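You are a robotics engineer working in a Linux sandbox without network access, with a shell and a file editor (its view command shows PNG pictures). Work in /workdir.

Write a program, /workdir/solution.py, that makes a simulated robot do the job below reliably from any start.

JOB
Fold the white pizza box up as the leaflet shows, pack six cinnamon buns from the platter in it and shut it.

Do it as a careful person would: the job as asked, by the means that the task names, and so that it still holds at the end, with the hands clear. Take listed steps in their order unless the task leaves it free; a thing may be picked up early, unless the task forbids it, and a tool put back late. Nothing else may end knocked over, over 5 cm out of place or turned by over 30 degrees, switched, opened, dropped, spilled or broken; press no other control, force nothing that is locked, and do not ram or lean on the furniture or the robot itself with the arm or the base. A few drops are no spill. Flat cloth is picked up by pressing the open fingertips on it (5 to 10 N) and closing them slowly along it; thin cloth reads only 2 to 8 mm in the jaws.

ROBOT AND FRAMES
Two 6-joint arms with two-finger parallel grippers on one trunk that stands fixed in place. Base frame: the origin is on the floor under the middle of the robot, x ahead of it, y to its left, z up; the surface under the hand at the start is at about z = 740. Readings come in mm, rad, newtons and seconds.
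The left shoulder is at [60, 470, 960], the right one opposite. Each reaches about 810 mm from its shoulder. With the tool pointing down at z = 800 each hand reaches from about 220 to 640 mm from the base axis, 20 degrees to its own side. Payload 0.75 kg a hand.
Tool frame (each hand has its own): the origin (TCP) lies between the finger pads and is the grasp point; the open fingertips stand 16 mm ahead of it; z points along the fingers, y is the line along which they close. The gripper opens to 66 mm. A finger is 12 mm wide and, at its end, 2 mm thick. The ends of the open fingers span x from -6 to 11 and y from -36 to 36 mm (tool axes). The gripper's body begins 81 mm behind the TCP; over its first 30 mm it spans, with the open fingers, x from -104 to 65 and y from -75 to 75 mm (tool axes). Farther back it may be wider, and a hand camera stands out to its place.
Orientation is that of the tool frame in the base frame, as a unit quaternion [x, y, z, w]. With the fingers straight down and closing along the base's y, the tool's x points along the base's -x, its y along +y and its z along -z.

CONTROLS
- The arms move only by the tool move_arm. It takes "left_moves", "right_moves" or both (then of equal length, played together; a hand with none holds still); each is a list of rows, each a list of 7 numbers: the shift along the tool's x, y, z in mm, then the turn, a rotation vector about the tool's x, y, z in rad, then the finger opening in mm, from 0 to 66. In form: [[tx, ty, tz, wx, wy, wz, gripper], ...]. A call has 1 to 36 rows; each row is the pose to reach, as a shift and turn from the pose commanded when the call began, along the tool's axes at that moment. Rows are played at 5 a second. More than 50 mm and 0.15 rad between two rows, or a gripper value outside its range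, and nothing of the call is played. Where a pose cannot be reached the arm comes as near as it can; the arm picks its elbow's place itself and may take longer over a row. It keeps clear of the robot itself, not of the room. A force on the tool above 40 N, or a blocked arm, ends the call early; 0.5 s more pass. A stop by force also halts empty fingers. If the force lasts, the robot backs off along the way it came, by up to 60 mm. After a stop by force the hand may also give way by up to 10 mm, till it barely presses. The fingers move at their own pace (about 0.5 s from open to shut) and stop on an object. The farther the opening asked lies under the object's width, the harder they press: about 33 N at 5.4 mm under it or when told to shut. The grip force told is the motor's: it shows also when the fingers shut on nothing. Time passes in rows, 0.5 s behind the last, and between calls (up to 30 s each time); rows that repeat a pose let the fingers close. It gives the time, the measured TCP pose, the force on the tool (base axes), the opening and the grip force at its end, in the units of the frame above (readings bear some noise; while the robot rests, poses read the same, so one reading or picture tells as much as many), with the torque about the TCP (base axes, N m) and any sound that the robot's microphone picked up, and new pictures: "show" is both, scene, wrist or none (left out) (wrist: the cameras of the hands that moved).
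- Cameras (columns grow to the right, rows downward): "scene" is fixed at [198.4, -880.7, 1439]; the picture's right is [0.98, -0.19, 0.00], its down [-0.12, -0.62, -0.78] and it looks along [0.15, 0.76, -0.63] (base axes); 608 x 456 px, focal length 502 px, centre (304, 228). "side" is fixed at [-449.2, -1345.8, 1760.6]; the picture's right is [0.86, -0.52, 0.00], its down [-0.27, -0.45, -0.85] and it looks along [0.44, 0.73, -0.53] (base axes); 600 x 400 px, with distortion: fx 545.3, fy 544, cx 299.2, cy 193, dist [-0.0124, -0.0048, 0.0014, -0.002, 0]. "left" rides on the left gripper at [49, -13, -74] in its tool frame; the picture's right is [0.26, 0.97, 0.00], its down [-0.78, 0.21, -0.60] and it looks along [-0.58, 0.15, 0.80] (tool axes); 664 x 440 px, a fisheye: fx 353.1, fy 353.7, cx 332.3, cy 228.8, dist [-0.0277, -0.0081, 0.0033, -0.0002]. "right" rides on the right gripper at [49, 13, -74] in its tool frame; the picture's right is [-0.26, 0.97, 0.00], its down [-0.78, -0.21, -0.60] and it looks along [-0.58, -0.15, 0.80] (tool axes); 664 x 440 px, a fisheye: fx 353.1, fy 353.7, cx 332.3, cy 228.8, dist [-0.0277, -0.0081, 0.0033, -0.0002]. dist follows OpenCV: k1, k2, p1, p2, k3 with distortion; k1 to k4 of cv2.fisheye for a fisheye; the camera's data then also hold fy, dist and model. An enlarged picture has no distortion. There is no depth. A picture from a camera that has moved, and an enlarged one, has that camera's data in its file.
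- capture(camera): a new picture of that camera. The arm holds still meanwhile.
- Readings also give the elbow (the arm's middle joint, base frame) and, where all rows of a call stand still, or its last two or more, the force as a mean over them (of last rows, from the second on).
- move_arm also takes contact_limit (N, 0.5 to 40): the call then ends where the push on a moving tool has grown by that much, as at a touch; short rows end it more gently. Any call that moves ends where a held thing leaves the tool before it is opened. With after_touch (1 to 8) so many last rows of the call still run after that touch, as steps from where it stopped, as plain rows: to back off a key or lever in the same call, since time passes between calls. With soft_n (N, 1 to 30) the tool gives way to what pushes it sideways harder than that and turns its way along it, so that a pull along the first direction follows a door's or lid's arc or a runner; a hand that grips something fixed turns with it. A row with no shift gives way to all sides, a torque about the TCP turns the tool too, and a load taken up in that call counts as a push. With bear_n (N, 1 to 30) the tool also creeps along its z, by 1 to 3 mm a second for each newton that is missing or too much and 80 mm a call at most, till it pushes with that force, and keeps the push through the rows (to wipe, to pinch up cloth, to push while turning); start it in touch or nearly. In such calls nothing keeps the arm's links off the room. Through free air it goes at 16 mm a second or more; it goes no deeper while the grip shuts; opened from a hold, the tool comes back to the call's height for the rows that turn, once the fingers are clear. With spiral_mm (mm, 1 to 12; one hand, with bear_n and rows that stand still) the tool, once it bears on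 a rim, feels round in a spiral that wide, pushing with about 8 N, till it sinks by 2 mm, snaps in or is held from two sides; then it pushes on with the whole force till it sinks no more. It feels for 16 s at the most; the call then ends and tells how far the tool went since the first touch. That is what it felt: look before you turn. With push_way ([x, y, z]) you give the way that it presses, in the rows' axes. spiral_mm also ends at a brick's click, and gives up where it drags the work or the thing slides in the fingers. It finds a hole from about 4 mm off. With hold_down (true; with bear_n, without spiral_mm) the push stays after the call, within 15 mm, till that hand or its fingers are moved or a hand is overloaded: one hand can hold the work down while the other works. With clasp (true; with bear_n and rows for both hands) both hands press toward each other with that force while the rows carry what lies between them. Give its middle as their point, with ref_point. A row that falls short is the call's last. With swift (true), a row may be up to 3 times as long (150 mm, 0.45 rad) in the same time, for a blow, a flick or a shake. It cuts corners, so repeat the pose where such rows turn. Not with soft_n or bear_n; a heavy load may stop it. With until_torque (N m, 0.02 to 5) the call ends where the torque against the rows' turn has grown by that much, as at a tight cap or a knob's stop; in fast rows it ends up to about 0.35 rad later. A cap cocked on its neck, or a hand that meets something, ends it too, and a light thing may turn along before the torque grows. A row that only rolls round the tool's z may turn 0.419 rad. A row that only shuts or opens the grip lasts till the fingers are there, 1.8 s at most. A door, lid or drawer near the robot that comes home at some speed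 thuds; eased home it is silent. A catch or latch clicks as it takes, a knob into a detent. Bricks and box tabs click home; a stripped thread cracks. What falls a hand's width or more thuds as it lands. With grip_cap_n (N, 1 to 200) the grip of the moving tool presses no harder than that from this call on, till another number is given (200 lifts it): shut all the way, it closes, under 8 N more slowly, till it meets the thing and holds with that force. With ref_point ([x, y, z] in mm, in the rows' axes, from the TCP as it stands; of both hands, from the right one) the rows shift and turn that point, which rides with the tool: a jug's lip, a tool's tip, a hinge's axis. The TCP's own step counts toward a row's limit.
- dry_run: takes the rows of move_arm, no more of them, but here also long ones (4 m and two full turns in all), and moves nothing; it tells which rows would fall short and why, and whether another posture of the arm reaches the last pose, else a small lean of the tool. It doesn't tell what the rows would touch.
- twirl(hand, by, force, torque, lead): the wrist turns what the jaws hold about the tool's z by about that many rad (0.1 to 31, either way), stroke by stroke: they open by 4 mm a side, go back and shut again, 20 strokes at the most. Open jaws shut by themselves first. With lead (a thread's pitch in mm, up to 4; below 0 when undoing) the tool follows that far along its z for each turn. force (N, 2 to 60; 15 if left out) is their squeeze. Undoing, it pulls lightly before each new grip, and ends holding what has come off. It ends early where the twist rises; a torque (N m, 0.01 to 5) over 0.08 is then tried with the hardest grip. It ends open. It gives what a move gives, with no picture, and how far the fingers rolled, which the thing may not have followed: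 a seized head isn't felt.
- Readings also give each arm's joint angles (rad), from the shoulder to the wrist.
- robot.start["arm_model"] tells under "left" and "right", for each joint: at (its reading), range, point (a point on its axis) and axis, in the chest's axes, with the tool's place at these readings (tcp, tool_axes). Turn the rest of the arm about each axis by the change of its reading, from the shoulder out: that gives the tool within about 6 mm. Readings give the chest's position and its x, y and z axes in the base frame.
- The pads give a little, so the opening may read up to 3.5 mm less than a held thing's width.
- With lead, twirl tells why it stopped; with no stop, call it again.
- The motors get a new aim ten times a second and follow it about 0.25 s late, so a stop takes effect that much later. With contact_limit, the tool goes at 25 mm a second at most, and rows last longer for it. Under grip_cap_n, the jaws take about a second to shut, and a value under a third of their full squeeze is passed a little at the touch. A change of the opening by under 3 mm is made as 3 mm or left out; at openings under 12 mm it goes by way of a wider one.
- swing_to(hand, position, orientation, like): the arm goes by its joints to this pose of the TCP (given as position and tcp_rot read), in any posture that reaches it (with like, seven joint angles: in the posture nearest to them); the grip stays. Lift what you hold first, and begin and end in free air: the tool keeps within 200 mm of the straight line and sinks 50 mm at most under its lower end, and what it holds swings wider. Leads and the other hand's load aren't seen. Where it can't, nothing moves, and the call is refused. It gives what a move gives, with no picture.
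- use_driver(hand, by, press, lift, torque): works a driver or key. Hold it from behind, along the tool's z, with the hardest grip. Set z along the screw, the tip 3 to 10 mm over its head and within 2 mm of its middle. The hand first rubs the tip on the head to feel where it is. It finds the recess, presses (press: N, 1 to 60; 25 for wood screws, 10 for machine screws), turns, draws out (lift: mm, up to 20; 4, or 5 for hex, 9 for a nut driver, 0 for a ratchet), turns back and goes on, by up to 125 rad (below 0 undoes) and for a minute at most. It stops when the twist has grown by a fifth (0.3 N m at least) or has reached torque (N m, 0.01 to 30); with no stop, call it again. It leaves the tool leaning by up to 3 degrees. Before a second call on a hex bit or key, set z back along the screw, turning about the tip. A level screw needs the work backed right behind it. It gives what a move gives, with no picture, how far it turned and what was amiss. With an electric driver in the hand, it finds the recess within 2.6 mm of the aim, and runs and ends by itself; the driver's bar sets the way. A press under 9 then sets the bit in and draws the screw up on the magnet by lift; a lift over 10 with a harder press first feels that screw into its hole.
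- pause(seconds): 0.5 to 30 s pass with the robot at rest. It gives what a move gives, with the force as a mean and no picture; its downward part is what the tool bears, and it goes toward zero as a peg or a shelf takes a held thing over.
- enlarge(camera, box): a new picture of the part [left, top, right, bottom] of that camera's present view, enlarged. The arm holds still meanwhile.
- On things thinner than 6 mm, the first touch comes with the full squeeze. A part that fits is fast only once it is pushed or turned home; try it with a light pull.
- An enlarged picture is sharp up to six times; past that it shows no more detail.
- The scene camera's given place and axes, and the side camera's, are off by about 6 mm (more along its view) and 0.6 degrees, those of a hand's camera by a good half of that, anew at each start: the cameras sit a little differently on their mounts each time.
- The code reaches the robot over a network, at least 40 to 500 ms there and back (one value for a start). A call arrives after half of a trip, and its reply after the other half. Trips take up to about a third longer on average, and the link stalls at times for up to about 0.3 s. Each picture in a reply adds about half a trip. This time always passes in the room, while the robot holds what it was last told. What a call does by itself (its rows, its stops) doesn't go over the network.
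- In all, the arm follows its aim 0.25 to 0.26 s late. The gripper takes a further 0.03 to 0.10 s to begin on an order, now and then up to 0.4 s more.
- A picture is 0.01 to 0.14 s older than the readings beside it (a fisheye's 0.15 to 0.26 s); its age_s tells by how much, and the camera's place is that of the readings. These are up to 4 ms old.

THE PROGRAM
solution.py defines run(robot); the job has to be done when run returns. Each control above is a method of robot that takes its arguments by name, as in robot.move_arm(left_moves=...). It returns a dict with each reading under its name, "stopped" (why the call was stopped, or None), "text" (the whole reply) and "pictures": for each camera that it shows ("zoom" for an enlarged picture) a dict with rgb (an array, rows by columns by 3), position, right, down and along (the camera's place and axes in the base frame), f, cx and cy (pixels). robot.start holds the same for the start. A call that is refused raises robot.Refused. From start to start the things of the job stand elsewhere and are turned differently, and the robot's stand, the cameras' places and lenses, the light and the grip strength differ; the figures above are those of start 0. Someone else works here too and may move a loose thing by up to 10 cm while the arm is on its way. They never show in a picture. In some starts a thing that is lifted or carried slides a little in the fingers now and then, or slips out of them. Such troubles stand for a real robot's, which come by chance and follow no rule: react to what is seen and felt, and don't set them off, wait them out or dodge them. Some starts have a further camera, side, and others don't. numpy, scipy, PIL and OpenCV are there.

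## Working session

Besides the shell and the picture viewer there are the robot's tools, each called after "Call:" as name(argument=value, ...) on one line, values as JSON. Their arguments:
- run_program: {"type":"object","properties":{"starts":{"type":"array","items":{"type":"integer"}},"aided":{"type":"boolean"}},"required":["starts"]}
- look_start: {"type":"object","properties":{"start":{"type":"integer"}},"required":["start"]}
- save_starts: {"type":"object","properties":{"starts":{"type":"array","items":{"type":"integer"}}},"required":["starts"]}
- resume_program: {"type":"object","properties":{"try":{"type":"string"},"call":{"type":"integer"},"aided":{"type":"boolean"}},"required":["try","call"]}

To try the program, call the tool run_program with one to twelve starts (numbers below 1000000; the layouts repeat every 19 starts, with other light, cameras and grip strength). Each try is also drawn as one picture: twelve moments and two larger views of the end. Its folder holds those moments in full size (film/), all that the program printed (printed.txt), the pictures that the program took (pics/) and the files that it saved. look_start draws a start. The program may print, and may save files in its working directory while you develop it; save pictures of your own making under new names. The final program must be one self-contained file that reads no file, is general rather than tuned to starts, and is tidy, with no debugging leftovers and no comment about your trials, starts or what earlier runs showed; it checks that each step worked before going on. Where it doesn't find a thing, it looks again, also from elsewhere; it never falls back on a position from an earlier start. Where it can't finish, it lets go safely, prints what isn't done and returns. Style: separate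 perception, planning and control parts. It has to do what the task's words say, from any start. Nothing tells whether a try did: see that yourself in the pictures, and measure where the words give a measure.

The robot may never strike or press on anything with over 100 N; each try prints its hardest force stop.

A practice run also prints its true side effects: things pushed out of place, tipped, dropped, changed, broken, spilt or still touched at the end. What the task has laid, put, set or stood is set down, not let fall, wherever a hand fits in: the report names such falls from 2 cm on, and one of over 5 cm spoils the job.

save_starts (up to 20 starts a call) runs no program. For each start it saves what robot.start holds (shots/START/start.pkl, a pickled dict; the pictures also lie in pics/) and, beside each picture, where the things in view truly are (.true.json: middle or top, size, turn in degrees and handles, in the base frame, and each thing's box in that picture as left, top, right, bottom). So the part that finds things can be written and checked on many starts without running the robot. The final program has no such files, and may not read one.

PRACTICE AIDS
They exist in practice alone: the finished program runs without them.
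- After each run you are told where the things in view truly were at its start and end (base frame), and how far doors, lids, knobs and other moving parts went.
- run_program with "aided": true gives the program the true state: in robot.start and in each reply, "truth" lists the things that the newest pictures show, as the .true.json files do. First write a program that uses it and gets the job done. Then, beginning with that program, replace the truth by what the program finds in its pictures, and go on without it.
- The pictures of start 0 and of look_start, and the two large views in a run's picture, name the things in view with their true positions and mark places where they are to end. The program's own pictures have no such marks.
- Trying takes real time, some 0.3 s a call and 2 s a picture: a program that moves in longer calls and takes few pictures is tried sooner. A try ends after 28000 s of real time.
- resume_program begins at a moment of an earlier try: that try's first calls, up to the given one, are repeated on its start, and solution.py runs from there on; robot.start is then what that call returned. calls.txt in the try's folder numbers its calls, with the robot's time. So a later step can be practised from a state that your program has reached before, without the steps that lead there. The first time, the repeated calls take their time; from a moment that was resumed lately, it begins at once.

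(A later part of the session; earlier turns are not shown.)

```bash
cd /workdir && wc -l src/*.py && cat src/a_geometry.py
```

```text
  303 src/a_geometry.py
  403 src/b_perception.py
  391 src/c_planning.py
  553 src/d_control.py
  185 src/e_job.py
 1835 total
"""Fold a pizza box, pack six buns in it and shut it.

The file has four parts: geometry and models, perception, control, and the plan of the job.
Lengths are in mm, forces in N and angles in degrees, except for the arms' joints (rad).
"""
import contextlib
import itertools
import re

import cv2
import numpy as np
from scipy.ndimage import gaussian_filter, map_coordinates
from scipy.optimize import least_squares
from scipy.spatial.transform import Rotation


class Failed(Exception):
    """A step could not be done."""


# ======================================================================================
# Geometry and models
# ======================================================================================

TABLE = 740.0
DOWN = np.diag([-1.0, 1.0, -1.0])       # fingers down, closing along y
TIP_X, TIP_Z = 3.8, 16.0                # middle of the fingertips in the tool frame
OPEN = 66.0
PLATTER, PLATTER_TOP = np.array([260.0, 170.0]), TABLE + 10
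BUN_RADIUS, BUN_HEIGHT = 25.0, 24.0


def sin(degrees):
    return np.sin(np.radians(degrees))


def cos(degrees):
    return np.cos(np.radians(degrees))


def unit(vector):
    vector = np.asarray(vector, float)
    return vector / (np.linalg.norm(vector, axis=-1, keepdims=True) + 1e-12)


def rot_x(degrees):
    c, s = cos(degrees), sin(degrees)
    return np.array([[1, 0, 0], [0, c, -s], [0, s, c]])


def rot_y(degrees):
    c, s = cos(degrees), sin(degrees)
    return np.array([[c, 0, s], [0, 1, 0], [-s, 0, c]])


def rot_z(degrees):
    c, s = cos(degrees), sin(degrees)
    return np.array([[c, -s, 0], [s, c, 0], [0, 0, 1]])


def pose(position, rotation=np.eye(3)):
    frame = np.eye(4)
    frame[:3, :3], frame[:3, 3] = rotation, position
    return frame


def on_table(x, y, yaw):
    return pose([x, y, TABLE], rot_z(yaw))


def carry(frame, points):
    return np.asarray(points, float) @ frame[:3, :3].T + frame[:3, 3]


def from_twist(twist):
    return pose(twist[:3], Rotation.from_rotvec(twist[3:]).as_matrix())


def twist_between(start, end):
    """Shift and rotation vector that lead from one pose to another, in the first one's axes."""
    step = np.linalg.inv(start) @ end
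    return np.r_[step[:3, 3], Rotation.from_matrix(step[:3, :3]).as_rotvec()]


def poses_between(start, end, step, turn):
    twist = twist_between(start, end)
    count = max(1, int(np.ceil(max(np.linalg.norm(twist[:3]) / step, np.linalg.norm(twist[3:]) / turn))))
    return [start @ from_twist(twist * k / count) for k in range(1, count + 1)]


def tool_pose(frame, point, rotation, finger=0.0):
    """Tool pose that puts the fingertip at tool y = `finger` on a point of a frame."""
    return frame @ pose(np.asarray(point, float) - rotation @ [TIP_X, finger, TIP_Z], rotation)


class Kinematics:
    """One arm's six joints: waist, shoulder, elbow, forearm roll, wrist pitch and wrist roll."""

    UPPER, FORE, HAND = np.array([59.55, 0, 300.0]), 300.0, 199.8
    REACH, LEAST_PITCH = 590.0, 0.3
    LOW = np.array([-3.0, -1.8, 0.45, -3.0, 0.0, -3.0])
    HIGH = np.array([3.0, 1.2, 3.05, 3.0, 2.15, 3.0])

    def __init__(self, side):
        self.shoulder = np.array([60.0, 470.0 if side == "left" else -470.0, 960.0])

    def chain(self, joints):
        """The tool's pose, the joints' axes and a point on each."""
        links = ([0, 0, 0], [0, 0, 0], self.UPPER, [0, 0, self.FORE], [0, 0, 0], [0, 0, 0])
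        rotation, point, axes, points = np.eye(3), self.shoulder, [], []
        for angle, link, axis in zip(np.degrees(joints), links, (2, 1, 1, 2, 1, 2)):
            point = point + rotation @ link
            rotation = rotation @ (rot_z if axis == 2 else rot_y)(angle)
            axes.append(rotation[:, axis])
            points.append(point)
        return pose(point + self.HAND * rotation[:, 2], rotation), np.array(axes), np.array(points)

    def forward(self, joints):
        return self.chain(joints)[0]

    def inverse(self, tool):
        """Joint angles for a tool pose; beyond its reach the arm is taken as stretched."""
        wrist = tool[:3, 3] - self.HAND * tool[:3, 2] - self.shoulder
        upper, crank = np.linalg.norm(self.UPPER), np.arctan2(self.UPPER[0], self.UPPER[2])
        bend = np.arccos(np.clip((wrist @ wrist - upper ** 2 - self.FORE ** 2) / (2 * upper * self.FORE), -1, 1))
        waist = np.arctan2(wrist[1], wrist[0])
        shoulder = (np.arctan2(np.hypot(*wrist[:2]), wrist[2]) - crank
                    - np.arctan2(self.FORE * np.sin(bend), upper + self.FORE * np.cos(bend)))
        rest = (rot_z(np.degrees(waist)) @ rot_y(np.degrees(shoulder + bend + crank))).T @ tool[:3, :3]
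        return np.array([waist, shoulder, bend + crank, np.arctan2(rest[1, 2], rest[0, 2]),
                         np.arccos(np.clip(rest[2, 2], -1, 1)), np.arctan2(rest[2, 1], -rest[2, 0])])

    def reaches(self, tool):
        joints = self.inverse(tool)
        return bool(np.all(joints > self.LOW) and np.all(joints < self.HIGH))

    def ease(self, tool):
        """How far (mm) a pose is from the stretched arm, and from the straight wrist at which the joints whirl."""
        wrist = tool[:3, 3] - self.HAND * tool[:3, 2] - self.shoulder
        return min(self.REACH - np.linalg.norm(wrist), (self.inverse(tool)[4] - self.LEAST_PITCH) * self.HAND)

    def gravity(self, joints):
        """Torque of the arm's own weight on each joint (N m)."""
        tool, axes, points = self.chain(joints)
        masses = ((0.8, (points[1] + points[2]) / 2, 2), (0.7, (points[2] + points[4]) / 2, 3),
                  (0.9, 0.65 * points[4] + 0.35 * tool[:3, 3], 5))
        torque = np.zeros(6)
        for mass, middle, borne_by in masses:
            arms = (middle - points[:borne_by]) / 1000
            torque[:borne_by] -= 9.81 * mass * (arms[:, 1] * axes[:borne_by, 0] - arms[:, 0] * axes[:borne_by, 1])
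        return torque


# The blank lies in the box frame: origin under the middle of the base, u across, v toward the
# front wall. "Right" is the side with u < 0.
CARD = 2.8
HALF_WIDTH, HALF_DEPTH, WALL = 101.5, 86.5, 53.5
LID_HINGE, LID_HALF_WIDTH, LID_DEPTH = -140.5, 97.5, 162.0


class Panel:
    """A convex piece of the blank. Its hinge passes through `hinge`, square to `outward`."""

    SPACING = 6.0

    def __init__(self, name, parent, hinge, outward, corners, creases, holes=()):
        self.name, self.parent = name, parent
        self.hinge, self.outward = np.array([*hinge, CARD / 2]), np.array([*outward, 0.0])
        corners = np.array(corners, float)
        sides = self.sides_of(corners)
        self.corners = np.array([[*c, z] for c in corners for z in (0, CARD)])
        self.planes = np.array([[0, 0, 1, -CARD], [0, 0, -1, 0]] + [[*n, 0, -n @ a] for a, _, n in sides])
        self.white = np.array([True, True] + [k in creases for k in range(len(sides))])
        edges = [(*side, z, False) for side in sides for z in (0, CARD)]
        edges += [(a, b, -n, CARD, True) for hole in holes for a, b, n in self.sides_of(np.array(hole, float))]
        points, tangents, normals, in_hole = [], [], [], []
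        for a, b, normal, z, hole in edges:
            count = int(np.linalg.norm(b - a) / self.SPACING)
            for share in (np.arange(count) + 1) / (count + 1):
                points.append([*(a + share * (b - a)), z])
                tangents.append([*unit(b - a), 0])
                normals.append([*normal, 0])
                in_hole.append(hole)
        self.points, self.tangents, self.normals, self.in_hole = map(np.array, (points, tangents, normals, in_hole))

    @staticmethod
    def sides_of(corners):
        sides = []
        for a, b in zip(corners, np.roll(corners, -1, 0)):
            normal = unit([b[1] - a[1], a[0] - b[0]])
            sides.append((a, b, normal * np.sign(normal @ (a - corners.mean(0)))))
        return sides

    def bent(self, angle):
        axes = np.stack([self.outward, np.cross([0, 0, 1], self.outward), [0, 0, 1]], 1)
        rotation = axes @ rot_y(-angle) @ axes.T
        return pose(self.hinge - rotation @ self.hinge, rotation)


def blank_panels():
    def strip(name, parent, near, far, near_half, far_half, creases):
        corners = [(-near_half, near), (near_half, near), (far_half, far), (-far_half, far)]
        return Panel(name, parent, (0, near), (0, np.sign(far - near)), corners, creases)

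    slots = [[(s * 37.7, 78), (s * 74.7, 78), (s * 74.7, 82.8), (s * 37.7, 82.8)] for s in (-1, 1)]
    base = [(s * HALF_WIDTH, t * HALF_DEPTH) for s, t in ((-1, -1), (1, -1), (1, 1), (-1, 1))]
    panels = [Panel("base", None, (0, 0), (1, 0), base, range(4), slots),
              strip("front wall", "base", HALF_DEPTH, 140, 102.8, 102.8, (0, 2)),
              strip("wall top", "front wall", 140, 147, 99, 99, (0, 2)),
              strip("inner wall", "wall top", 147, 197.5, 98.8, 96.0, (0,)),
              strip("back wall", "base", -HALF_DEPTH, LID_HINGE, 101.6, 101.6, (0, 2)),
              strip("lid", "back wall", LID_HINGE, LID_HINGE - LID_DEPTH, LID_HALF_WIDTH, LID_HALF_WIDTH, range(4)),
              strip("lid flap", "lid", LID_HINGE - LID_DEPTH, -347.5, 93.3, 81, (0,))]
    side = [(HALF_WIDTH, -83.6), (HALF_WIDTH, 83.6), (155.0, 83.6), (155.0, -83.6)]
    ear = [(105.4, 83.6), (153.1, 83.6), (153.1, 123.0), (143.1, 143.2), (105.4, 143.2)]
    wing = [(LID_HALF_WIDTH, -146), (LID_HALF_WIDTH, -296.5), (142.7, -278.2), (142.7, -194.8), (133.1, -176.8),
            (124.1, -163.3), (115.0, -153.4), (106.7, -147.6)]
    tab = [(38.3, 197.5), (74.8, 197.5), (71.5, 200.6), (41.2, 200.6)]
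    for hand, s in (("right", -1), ("left", 1)):
        panels += [Panel(f"{hand} side", "base", (s * HALF_WIDTH, 0), (s, 0), np.multiply(side, (s, 1)), (0, 1, 3)),
                   Panel(f"{hand} lid wing", "lid", (s * LID_HALF_WIDTH, 0), (s, 0), np.multiply(wing, (s, 1)), (0,)),
                   Panel(f"{hand} tab", "inner wall", (0, 197.5), (0, 1), np.multiply(tab, (s, 1)), (0,))]
        panels += [Panel(f"{hand} {end} ear", f"{hand} side", (0, t * 83.6), (0, t), np.multiply(ear, (s, t)), (0,))
                   for end, t in (("front", 1), ("back", -1))]
    return {panel.name: panel for panel in panels}


PANELS = blank_panels()
HINGES = [name for name in PANELS if name != "base" and not name.endswith("tab")]


def hanging_on(names):
    """The named panels and all that hang on them."""
    found = []
    for name, panel in PANELS.items():
        if name in names or panel.parent in found:
            found.append(name)
    return found


class Box:
    """Where the box stands and how far each of its creases is bent."""

    def __init__(self, x, y, yaw, angles=None):
        self.x, self.y, self.yaw = x, y, yaw
        self.angles = dict(angles or dict.fromkeys(HINGES, 0.0))

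    @property
    def frame(self):
        return on_table(self.x, self.y, self.yaw)

    def moved(self, x, y, yaw):
        return Box(x, y, yaw, self.angles)

    def bent(self, angles):
        return Box(self.x, self.y, self.yaw, {**self.angles, **angles})

    def panel_frames(self):
        frames = {None: self.frame}
        for name, panel in PANELS.items():
            frames[name] = frames[panel.parent] @ panel.bent(self.angles.get(name, 0.0))
        return frames

    def corners(self, names=PANELS):
        frames = self.panel_frames()
        return np.concatenate([carry(frames[name], PANELS[name].corners) for name in names])

    def first_hits(self, origin, rays):
        """For each ray: the distance to the card, and whether it meets a white face there."""
        frames = self.panel_frames()
        nearest, white = np.full(len(rays), np.inf), np.zeros(len(rays), bool)
        for name, panel in PANELS.items():
            planes = panel.planes @ np.linalg.inv(frames[name])
            slope = rays @ planes[:, :3].T
            crossing = -(planes @ [*origin, 1]) / np.where(abs(slope) < 1e-9, 1e-9, slope)
            entries = np.where(slope < 0, crossing, -np.inf)
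            entry, leaving = entries.max(1), np.where(slope >= 0, crossing, np.inf).min(1)
            hit = (entry < leaving) & (entry > 0) & (entry < nearest)
            nearest[hit], white[hit] = entry[hit], panel.white[entries.argmax(1)[hit]]
        return nearest, white

    def footprint(self, grid, margin=0.0):
        """Mask of the cells of a table grid that lie under the card."""
        mask = np.zeros(grid.shape, np.uint8)
        for name in PANELS:
            cells = np.round(grid.cells(self.corners([name])) * 16).astype(np.int32)
            cv2.fillConvexPoly(mask, cv2.convexHull(cells), 1, shift=4)
        return cv2.distanceTransform(1 - mask, cv2.DIST_L2, 3) * grid.step <= margin


class Grid:
    """Square cells over a part of the table; columns run along x and rows along y."""

    def __init__(self, x_range, y_range, step):
        self.origin, self.step = np.array([x_range[0], y_range[0]], float), step
        self.xy = np.stack(np.meshgrid(np.arange(*x_range, step), np.arange(*y_range, step)), -1)
        self.shape = self.xy.shape[:2]

    def cells(self, points):
        return (np.asarray(points)[..., :2] - self.origin) / self.step

    def points(self, height):
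        return np.dstack([self.xy, np.full(self.shape, height)])
```

```bash
cd /workdir && cat src/c_planning.py
```

```text
# ======================================================================================
# Planning
# ======================================================================================

ACROSS = rot_z(90) @ DOWN               # fingers down, closing along x
CLEAR = 110.0                           # fingertips this far above the card pass over the walls


def view_pose(arm, target, rotation, height, ahead=16):
    """Tool pose whose camera is `height` over the table and has the target `ahead` degrees off the fingers' line."""
    ray = rotation @ [-sin(ahead), 0, cos(ahead)]
    camera = np.array([*target[:2], TABLE]) + ray * height / ray[2]
    tool = pose(camera - rotation @ arm.mount[:3, 3], rotation)
    tool[0, 3] = np.clip(tool[0, 3], 285, 450)
    for _ in range(40):
        if not arm.kinematics.reaches(tool):
            tool[:2, 3] += 10 * unit(arm.kinematics.shoulder[:2] - tool[:2, 3])
    return tool


def calibration_views(arm, box):
    """Poses that show the blank from many directions, so that each joint's offset tells."""
    views = {"right": ((0, 0, 0, 360, 14), (-25, -15, -15, 290, 12), (0, 0, -15, 260, 14), (45, 25, 0, 300, 14),
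                       (90, 0, -22, 300, 20), (90, 0, 0, 330, 20), (90, 0, 0, 230, 25)),
             "left": ((-90, 0, 0, 380, 30), (-120, -10, -10, 330, 25), (-90, 0, -20, 330, 20),
                      (-50, 0, -15, 330, 22), (-30, -25, -10, 280, 20), (0, -35, 0, 330, 12))}[arm.side]
    target = carry(box.frame, [0, 60 if arm.side == "left" else 0, 0])
    return [view_pose(arm, target, rot_z(yaw) @ rot_x(side) @ rot_y(lean) @ DOWN, height, ahead)
            for yaw, side, lean, height, ahead in views]


def tips_at(first, second, roll=0.0):
    """Tool pose and opening that put the two fingertips on two points, the tool's y pointing toward +v."""
    first, second = np.array(first, float), np.array(second, float)
    across = unit(second - first) * np.sign(second[1] - first[1])
    along = unit([0, 0, -1] + across * across[2])
    rotation = np.stack([np.cross(across, along), across, along], 1) @ rot_y(roll)
    return tool_pose(np.eye(4), (first + second) / 2, rotation), np.linalg.norm(second - first)


def raised(tool, height):
    return pose([0, 0, height]) @ tool


class Crease:
    """A crease that is worked with one fingertip on the card beside it and the other on the flap's edge.

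    Card springs back, so a flap is raised in several goes and at last folded over to `overfold`
    and, if `pressed`, pressed down there.
    """

    def __init__(self, name, middle, inward, length, goal, overfold=None, pressed=False, flip=False, panels=(),
                 insets=(7, 14), tilt=54):
        self.name, self.length, self.goal, self.overfold, self.pressed = name, length, goal, overfold, pressed
        self.frame, self.panels = pose([*middle, CARD], rot_z(inward)), [name, *panels]
        self.insets, self.tilt = insets, tilt
        self.rotation, self.inner_finger = rot_z(-90 if flip else 90) @ DOWN, 0.5 if flip else -0.5

    def angle(self, box):
        return box.angles[self.name] + (box.angles["wall top"] if self.name == "inner wall" else 0)

    def overhang(self, box):
        """How far beyond the crease the flap reaches."""
        return -carry(np.linalg.inv(box.frame @ self.frame), box.corners(self.panels))[:, 0].min()

    def hand(self, inset, tilt, gap, height=0.0, lean=0.0):
        rotation = rot_y(tilt) @ self.rotation @ rot_y(np.interp(tilt, (6, 26), (0, lean)))
        return tool_pose(self.frame, [inset, 0, height], rotation, self.inner_finger * gap)

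    def side_lean(self, arm, frame, inset):
        """The least lean along the crease that keeps the wrist bent while the hand rocks."""
        def pitch(lean):
            least = min(arm.kinematics.inverse(frame @ self.hand(inset, tilt, 40, 0, lean))[4] for tilt in range(0, 55, 3))
            return min(least, Kinematics.LEAST_PITCH)

        return max((0, 6, -6, 12, -12, 18, -18), key=pitch)

    def tilt_of(self, tool):
        inward = self.frame[:3, :3].T @ tool[:3, 1] * self.inner_finger
        return np.degrees(np.arctan2(-inward[2], inward[0]))

    def key_poses(self):
        return [self.hand(7, 0, OPEN), self.hand(7, self.tilt, 55), self.hand(self.length - 5, 40, 30)]


SIDES = [Crease("left side", (HALF_WIDTH, 0), 180, WALL, 82, 148, pressed=True, flip=True),
         Crease("right side", (-HALF_WIDTH, 0), 0, WALL, 82, 148, pressed=True)]
ROLL = Crease("inner wall", (-16, 147), -90, 50.5, 84, 160, insets=(2, 2))
FRONT_WALL = Crease("front wall", (-16, HALF_DEPTH), -90, 61, 13, panels=["wall top", "inner wall"], tilt=45)
WINGS = [Crease("left lid wing", (LID_HALF_WIDTH, -236), 180, 45.2, 86, 172, flip=True),
         Crease("right lid wing", (-LID_HALF_WIDTH, -236), 0, 45.2, 86, 172)]
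FLAP = Crease("lid flap", (-16, LID_HINGE - LID_DEPTH), 90, 45, 33, flip=True)      # its spring holds the lid shut


class Ear:
    """An ear is swept inward by one fingertip, which circles the other one as that presses on the base."""

    PIVOT = (15, -43)
    SWEEP = [(-23, 10), (-10, 17), (0, 20), (14, 19), (25, 8), (30, -8), (33, -22), (32, -34)]
    RETURN = [(32, -34), (33, -28), (33, -21), (32, -14), (31, -7), (30, 0), (28, 7), (26, 14)]

    def __init__(self, hand, end):
        self.name, self.signs = f"{hand} {end} ear", (1 if hand == "left" else -1, 1 if end == "front" else -1)
        self.middle = np.array([70 * self.signs[0], 75 * self.signs[1], 0])

    def hand(self, tip):
        """Tool pose and opening with the sweeping fingertip so far inside the side and beyond the ear's crease."""
        def point(inside, beyond, height):
            return self.signs[0] * (HALF_WIDTH - inside), self.signs[1] * (83.7 + beyond), CARD + height

        return tips_at(point(*self.PIVOT, 0), point(*tip, 0.06 * np.linalg.norm(np.subtract(tip, self.PIVOT))))

    def path(self):
        sweep = [tip for a, b in zip(self.SWEEP, self.SWEEP[1:]) for tip in np.linspace(a, b, 4)[1:]]
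        return [self.hand(tip) for tip in sweep + self.RETURN]

    def key_poses(self):
        return [self.hand(tip)[0] for tip in self.SWEEP[::2] + self.SWEEP[-1:]]


class BackEar:
    """A back ear is swept in by the closed fingertips, while the other hand presses on the base."""

    HOLD = tool_pose(np.eye(4), [-5, 30, CARD + 1], rot_x(-22) @ DOWN @ rot_y(-15))
    RADIUS, HEIGHT = 40.0, 34.0

    def __init__(self, hand):
        self.name, self.sign = f"{hand} back ear", 1 if hand == "left" else -1

    def hand(self, angle):
        point = [self.sign * (HALF_WIDTH - self.RADIUS * sin(angle)), -83.7 - self.RADIUS * cos(angle), self.HEIGHT]
        return tool_pose(np.eye(4), point, rot_x(15) @ DOWN)

    def path(self):
        return [self.hand(angle) for angle in (*range(-30, 131, 10), 138, 144, 147, 147, 147, *range(130, 50, -12))]

    def key_poses(self):
        return [self.hand(angle) for angle in (-35, 90, 147)]


class RollOver:
    """The left hand's way of standing the front wall up and rolling the inner wall down over the ears."""

    ACROSS_AT, LEANS, MIDDLE = -5.0, (38.0, 55.0), 83.5
    HOLD = tool_pose(np.eye(4), [-15, -25, CARD], rot_x(30) @ DOWN, -5)
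    SPRUNG = {"front wall": 54.0, "wall top": 37.0, "inner wall": 78.0, "left side": 86.0, "right side": 86.0,
              "left front ear": 84.0, "right front ear": 84.0}
    LOCKED = {name: 90.0 for name in ("front wall", "wall top", "inner wall", "left side", "right side",
                                      "left front ear", "right front ear")}

    @classmethod
    def hand(cls, outer, inner):
        """Tool pose and opening for the fingertips' (v, height) outside and inside the wall."""
        lean = np.degrees(np.arctan2(inner[1] - outer[1], outer[0] - inner[0]))
        return tips_at([cls.ACROSS_AT, *inner], [cls.ACROSS_AT, *outer], np.interp(lean, (5, 35), (-25, 0)))

    @classmethod
    def behind_wall(cls, angle, radius):
        outer = np.array([HALF_DEPTH + radius * cos(angle) + CARD / 2, CARD / 2 + radius * sin(angle)])
        lean = np.interp(angle, (15, 50), cls.LEANS)
        return cls.hand(outer, outer + OPEN * np.array([-cos(lean), sin(lean)]))

    @classmethod
    def approach(cls, wall):
        return cls.behind_wall(max(7, wall - 15), 62)[0]

    @classmethod
    def raising(cls, wall):
        """Up behind the wall, and with the inner finger onto the inner wall, just beside the ridge."""
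        start = max(8, wall - 14)
        return ([cls.behind_wall(start, 54)]
                + [cls.behind_wall(angle, 47 - angle / 18) for angle in range(10, 91, 16) if angle > start]
                + [cls.hand((88, height), inner) for height, *inner in ((42, 58, 90), (41, 66, 80), (40, 72, 70), (40, 74, 65))])

    @classmethod
    def clamp(cls):
        return cls.hand((87, 39), (73, 63))

    @classmethod
    def rolling(cls):
        tips = ((35, 64, 52), (34, 58, 45), (32, 59, 39), (30, 62, 35), (27, 66, 31), (25, 71, 28), (25, 77, 26))
        return [cls.hand((87, height), inner) for height, *inner in tips]

    @staticmethod
    def squaring(sign):
        """The right hand's pose astride a side, and the opening that stands the side upright. It leans off the robot."""
        lean, opening = (3, 0) if sign > 0 else (16, 9)
        return tool_pose(np.eye(4), [sign * (HALF_WIDTH - 1 - opening / 3), -45, 24],
                         rot_y(-sign * lean) @ rot_x(15) @ ACROSS), opening

    @staticmethod
    def astride(v, height, lean=0.0):
        """The left hand's fingertips on both sides of the doubled wall."""
        return tool_pose(np.eye(4), [-15, v, height], rot_x(lean) @ DOWN @ rot_y(-25))

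    @staticmethod
    def on_ridge(v):
        """The right hand's closed fingertips on the wall top."""
        return tool_pose(np.eye(4), [82, v, 58], rot_y(18) @ rot_z(35) @ DOWN)

    @classmethod
    def key_poses(cls, left, right):
        return ([(left, tool) for tool in (cls.approach(0), cls.rolling()[-1][0], cls.astride(cls.MIDDLE, 5))]
                + [(right, tool) for tool in (cls.HOLD, cls.squaring(1)[0], cls.squaring(-1)[0], cls.on_ridge(80))])


class Lid:
    """The right hand's ways of raising the back wall and shutting the lid, while the left one holds the front wall.

    Points are (v, height) in the box frame. A hand with a positive lean lies toward the front.
    """

    @staticmethod
    def point(wall, lid, along, inside=0.0):
        """The point so far along the lid from its crease, and so far to its inner side."""
        slope = wall + lid
        return np.array([-HALF_DEPTH + (LID_HINGE + HALF_DEPTH) * cos(wall) - along * cos(slope) + inside * sin(slope),
                         CARD / 2 - (LID_HINGE + HALF_DEPTH) * sin(wall) + along * sin(slope) + inside * cos(slope)])

    @staticmethod
    def hand(point, lean, finger=0.0):
        return tool_pose(np.eye(4), [0, *point], rot_x(-lean) @ DOWN, finger)

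    @classmethod
    def by_flap(cls, slope, rest):
        """The flap, which rests at an angle of its own, between the fingers, with the lid at this slope."""
        wall, lid, flap = min(slope, 90), max(slope - 90, 0), np.interp(slope, (0, 100), (rest + 10, 35))
        return cls.hand(cls.point(wall, lid, LID_DEPTH + 22 * cos(flap), 22 * sin(flap)), slope + flap - 90)

    @classmethod
    def from_behind(cls, slope):
        """Tool pose and opening with the front finger on the lid; at last the other one stands behind the back wall."""
        wall, lid = min(slope, 90), max(slope - 90, 0)
        tip = cls.point(wall, lid, np.interp(lid, (0, 55), (138, 55)), -CARD / 2)
        lean = np.interp(lid, (0, 58, 80), (-50, -40, -22))
        backstop = (tip[0] + HALF_DEPTH + CARD / 2) / cos(lean)
        gap = np.interp(lid, (52, 58), (OPEN, min(OPEN, backstop)))
        return cls.hand(tip, lean, gap / 2), gap

    @classmethod
    def on_flap(cls, lid, flap):
        """The point of the flap's outer face on which the left hand pushes."""
        return cls.point(90, lid, LID_DEPTH + 32 * cos(flap) + CARD / 2 * sin(flap), 32 * sin(flap) - CARD / 2 * cos(flap))


class Packing:
    """Where the buns go, and how the left hand holds them: leaning, for reach, with its camera on the lower side."""

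    SLOTS = np.array([(58, -38), (-58, -38), (0, -38), (58, 22), (-58, 22), (0, 22)], float)
    LIMITS = np.array([(-64, -52), (64, 42)], float)        # of a bun's middle, so that the lid's flaps pass it
    HELD, RELEASE = np.array([TIP_X, 0, 11]), 55.0
    FINGERS = np.array([(x + widening * up, s * (RELEASE / 2 + 1.2 + 0.46 * up), TIP_Z - up) for up in range(0, 65, 4)
                        for x, widening in ((8.8, 0.19), (3.8, 0), (-1.3, -0.35)) for s in (-1, 1)])
    BODY = np.array([(x, y, -68) for x in (35, 63) for y in (-27, 1)] + [(65, y, -81) for y in (-40, 0, 40)]
                    + [(x, y, -81) for x in (-20, 20) for y in (-75, 75)] + [(-104, y, -81) for y in (-30, 30)])

    @classmethod
    def hand(cls, point, yaw, lean, tilt=0.0):
        """Tool pose that holds a bun with the middle of its underside at a point."""
        rotation = rot_z(yaw) @ rot_y(tilt) @ rot_x(-lean) @ rot_z(-90) @ DOWN
        return pose(np.add(point, [0, 0, BUN_HEIGHT / 2]) - rotation @ cls.HELD, rotation)

    @classmethod
    def ease(cls, arm, tool):
        return min(arm.kinematics.ease(tool), carry(tool, cls.BODY)[:, 0].min() - Room.STAND_TOP)

    @staticmethod
    def off_buns(points, buns, floor):
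        """The least distance of the points from the buns."""
        beside = np.linalg.norm(points[:, None, :2] - buns, axis=-1) - BUN_RADIUS
        return np.maximum(beside, points[:, 2:] - floor - BUN_HEIGHT).min(initial=np.inf)

    @classmethod
    def grasp(cls, arm, point, others, leans=(24, 30, 36, 42)):
        """The yaw and lean at which to take a bun on the table or the platter, or to set it down there."""
        toward = arm.kinematics.shoulder - point

        def score(option):
            tool = cls.hand(point, *option)
            ease = min(cls.ease(arm, tool @ pose([0, 0, -back])) for back in (0, 110))
            return min(ease, 8) + min(cls.off_buns(carry(tool, cls.FINGERS), others, point[2]), 12) - option[1] / 6

        yaws = np.degrees(np.arctan2(-toward[0], toward[1])) + np.array([0, -15, 15, -30, 30, -45, 45, -60, -75])
        return max(itertools.product(yaws, leans), key=score)

    @classmethod
    def next_place(cls, arm, frame, packed, held_at):
        """Tool pose that sets a bun, held at this lean, in the next free place between the packed ones (u, v)."""
        def room(place):
            return np.linalg.norm(packed - place, axis=1).min(initial=np.inf) - 2 * BUN_RADIUS

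        slot = max(cls.SLOTS, key=lambda place: min(room(place), -15))
        places = np.clip(slot + Grid((-20, 21), (-20, 21), 4).xy.reshape(-1, 2), *cls.LIMITS)
        places = sorted(places, key=lambda place: np.linalg.norm(place - slot) - 3 * min(room(place), 6))[:5]

        def score(option):
            place, yaw, lean, tilt = option
            tool = cls.hand([*place, CARD], yaw, lean, tilt)
            u, v, height = (points := carry(tool, np.vstack([cls.FINGERS, cls.BODY]))).T
            off_walls = np.maximum(np.min([100 - abs(u), 78 - v, v + 81], 0), height - 57).min()
            return (min(off_walls, 4) + min(cls.off_buns(points, packed, CARD), 2) + 2 * min(room(place), 5)
                    + 2 * min(cls.ease(arm, frame @ tool), 3) - 0.4 * np.linalg.norm(place - slot)
                    - 0.2 * np.hypot(lean - held_at, tilt))

        place, *angles = max(itertools.product(places, range(-30, 46, 15), range(16, 41, 4), (-8, -4, 0, 4, 8)), key=score)
        return frame @ cls.hand([*place, CARD], *angles)

    @classmethod
    def key_poses(cls):
        return [cls.hand([*cls.SLOTS[0], CARD], 25, 32), cls.hand([*cls.SLOTS[1], CARD], -10, 30, 6)]

    @staticmethod
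    def free_spot(platter, buns):
        """The spot on the platter that lies farthest from its buns."""
        half = PLATTER / 2 - BUN_RADIUS - 15
        spots = carry(platter, Grid(*[(-h, h + 1) for h in half], 5).points(PLATTER_TOP - TABLE).reshape(-1, 3))
        return max(spots, key=lambda spot: np.linalg.norm(buns - spot[:2], axis=1).min(initial=np.inf))


def handle(side):
    """Tool pose, in the box frame, that holds a standing side between the fingers."""
    return tool_pose(np.eye(4), [HALF_WIDTH if side == "left side" else -HALF_WIDTH, 0, 24], ACROSS)


ON_RIDGE = tool_pose(np.eye(4), [0, 66, 57], rot_x(-56) @ DOWN)     # the closed fingers lie across the front wall
DRAG = tool_pose(np.eye(4), [0, -40, CARD], ACROSS)


class Room:
    """Tells how much space the box and the hands have at any place on the table."""

    STAND_FOOT, STAND_TOP = 125.0, 182.0        # the robot's stand ends at these x
    HAND = np.array([(x, y, -81) for x in (-104, -20, 65) for y in (-75, 0, 75)]
                    + [(x, y, -200) for x in (-40, 40) for y in (-40, 40)] + [(4, -45, 0), (4, 45, 0)])

    def __init__(self, standing, platter):
        self.standing, self.to_standing = standing, self.distances(standing)
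        self.set_platter(platter)

    def set_platter(self, platter):
        self.platter, self.to_anything = platter, self.distances(self.standing | platter_mask(WORK_AREA, platter))

    @staticmethod
    def distances(mask):
        outside, inside = (cv2.distanceTransform(np.uint8(m), cv2.DIST_L2, 5) for m in (~mask, mask))
        return np.minimum(outside - inside, 100) * WORK_AREA.step

    def margins(self, places, box, hands):
        """The least clearance of the card and of the (arm, pose in the box frame) pairs at each (x, y, yaw)."""
        places = np.atleast_2d(places)

        def placed(points):
            flat = (points[:, 0] + 1j * points[:, 1]) * np.exp(1j * np.radians(places[:, 2:]))
            return np.stack([flat.real + places[:, :1], flat.imag + places[:, 1:2]], -1)

        def clearance(points, distances, edge):
            xy = placed(points)
            cells = np.clip(np.round(WORK_AREA.cells(xy)).astype(int), 0, np.subtract(distances.shape[::-1], 1))
            return np.minimum(distances[cells[..., 1], cells[..., 0]], xy[..., 0] - edge).min(1, initial=np.inf)

        outline = cv2.convexHull(np.float32(box.moved(0, 0, 0).corners()[:, :2]))[:, 0]
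        outline = np.concatenate([np.linspace(a, b, int(np.linalg.norm(b - a) / 40) + 1, endpoint=False)
                                  for a, b in zip(outline, np.roll(outline, -1, 0))])
        margins = [clearance(outline, self.to_anything, self.STAND_FOOT)]
        for arm, tool in hands:
            points, wrist = carry(tool, self.HAND), carry(tool, [[0, 0, -Kinematics.HAND]])
            reach = np.linalg.norm(placed(wrist)[:, 0] - arm.kinematics.shoulder[:2], axis=1)
            margins += [clearance(points[points[:, 2] < 45], self.to_anything, self.STAND_FOOT),
                        clearance(points[:9], self.to_standing, self.STAND_TOP),
                        clearance(points[9:], self.to_standing, 0),
                        Kinematics.REACH - np.hypot(reach, TABLE + wrist[0, 2] - arm.kinematics.shoulder[2])]
        return np.min(margins, 0)

    def margin(self, box, hands):
        return self.margins([box.x, box.y, box.yaw], box, hands)[0]

    def best_place(self, box, hands, mover, may_turn, later=()):
        """The roomiest place for the hands' work, and if possible for later work, that the mover can slide the box to."""
        here = np.array([box.x, box.y, box.yaw])
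        yaws = np.r_[box.yaw, np.arange(-16, 17, 4)] if may_turn else [box.yaw]
        places = np.array(list(itertools.product(np.arange(300, 521, 6), np.arange(-300, -20, 6), yaws)), float)
        tightest = np.min([self.margins(here + share * (places - here), box, [mover])
                           for share in (0.15, 0.35, 0.6, 0.8, 1)], 0)
        places = np.vstack([here, places[tightest > min(2, self.margin(box, [mover]) - 2)]])
        margins = self.margins(places, box, hands)
        scores = (np.minimum(margins, 12) + np.minimum(margins, 28) + 0.6 * np.clip(self.margins(places, box, later), -10, 20)
                  - 0.02 * np.linalg.norm((places - here)[:, :2], axis=1) - 0.04 * abs(places[:, 1] + 200)
                  - 0.7 * abs(places[:, 2]))
        return box.moved(*places[scores.argmax()]), scores.max()
```

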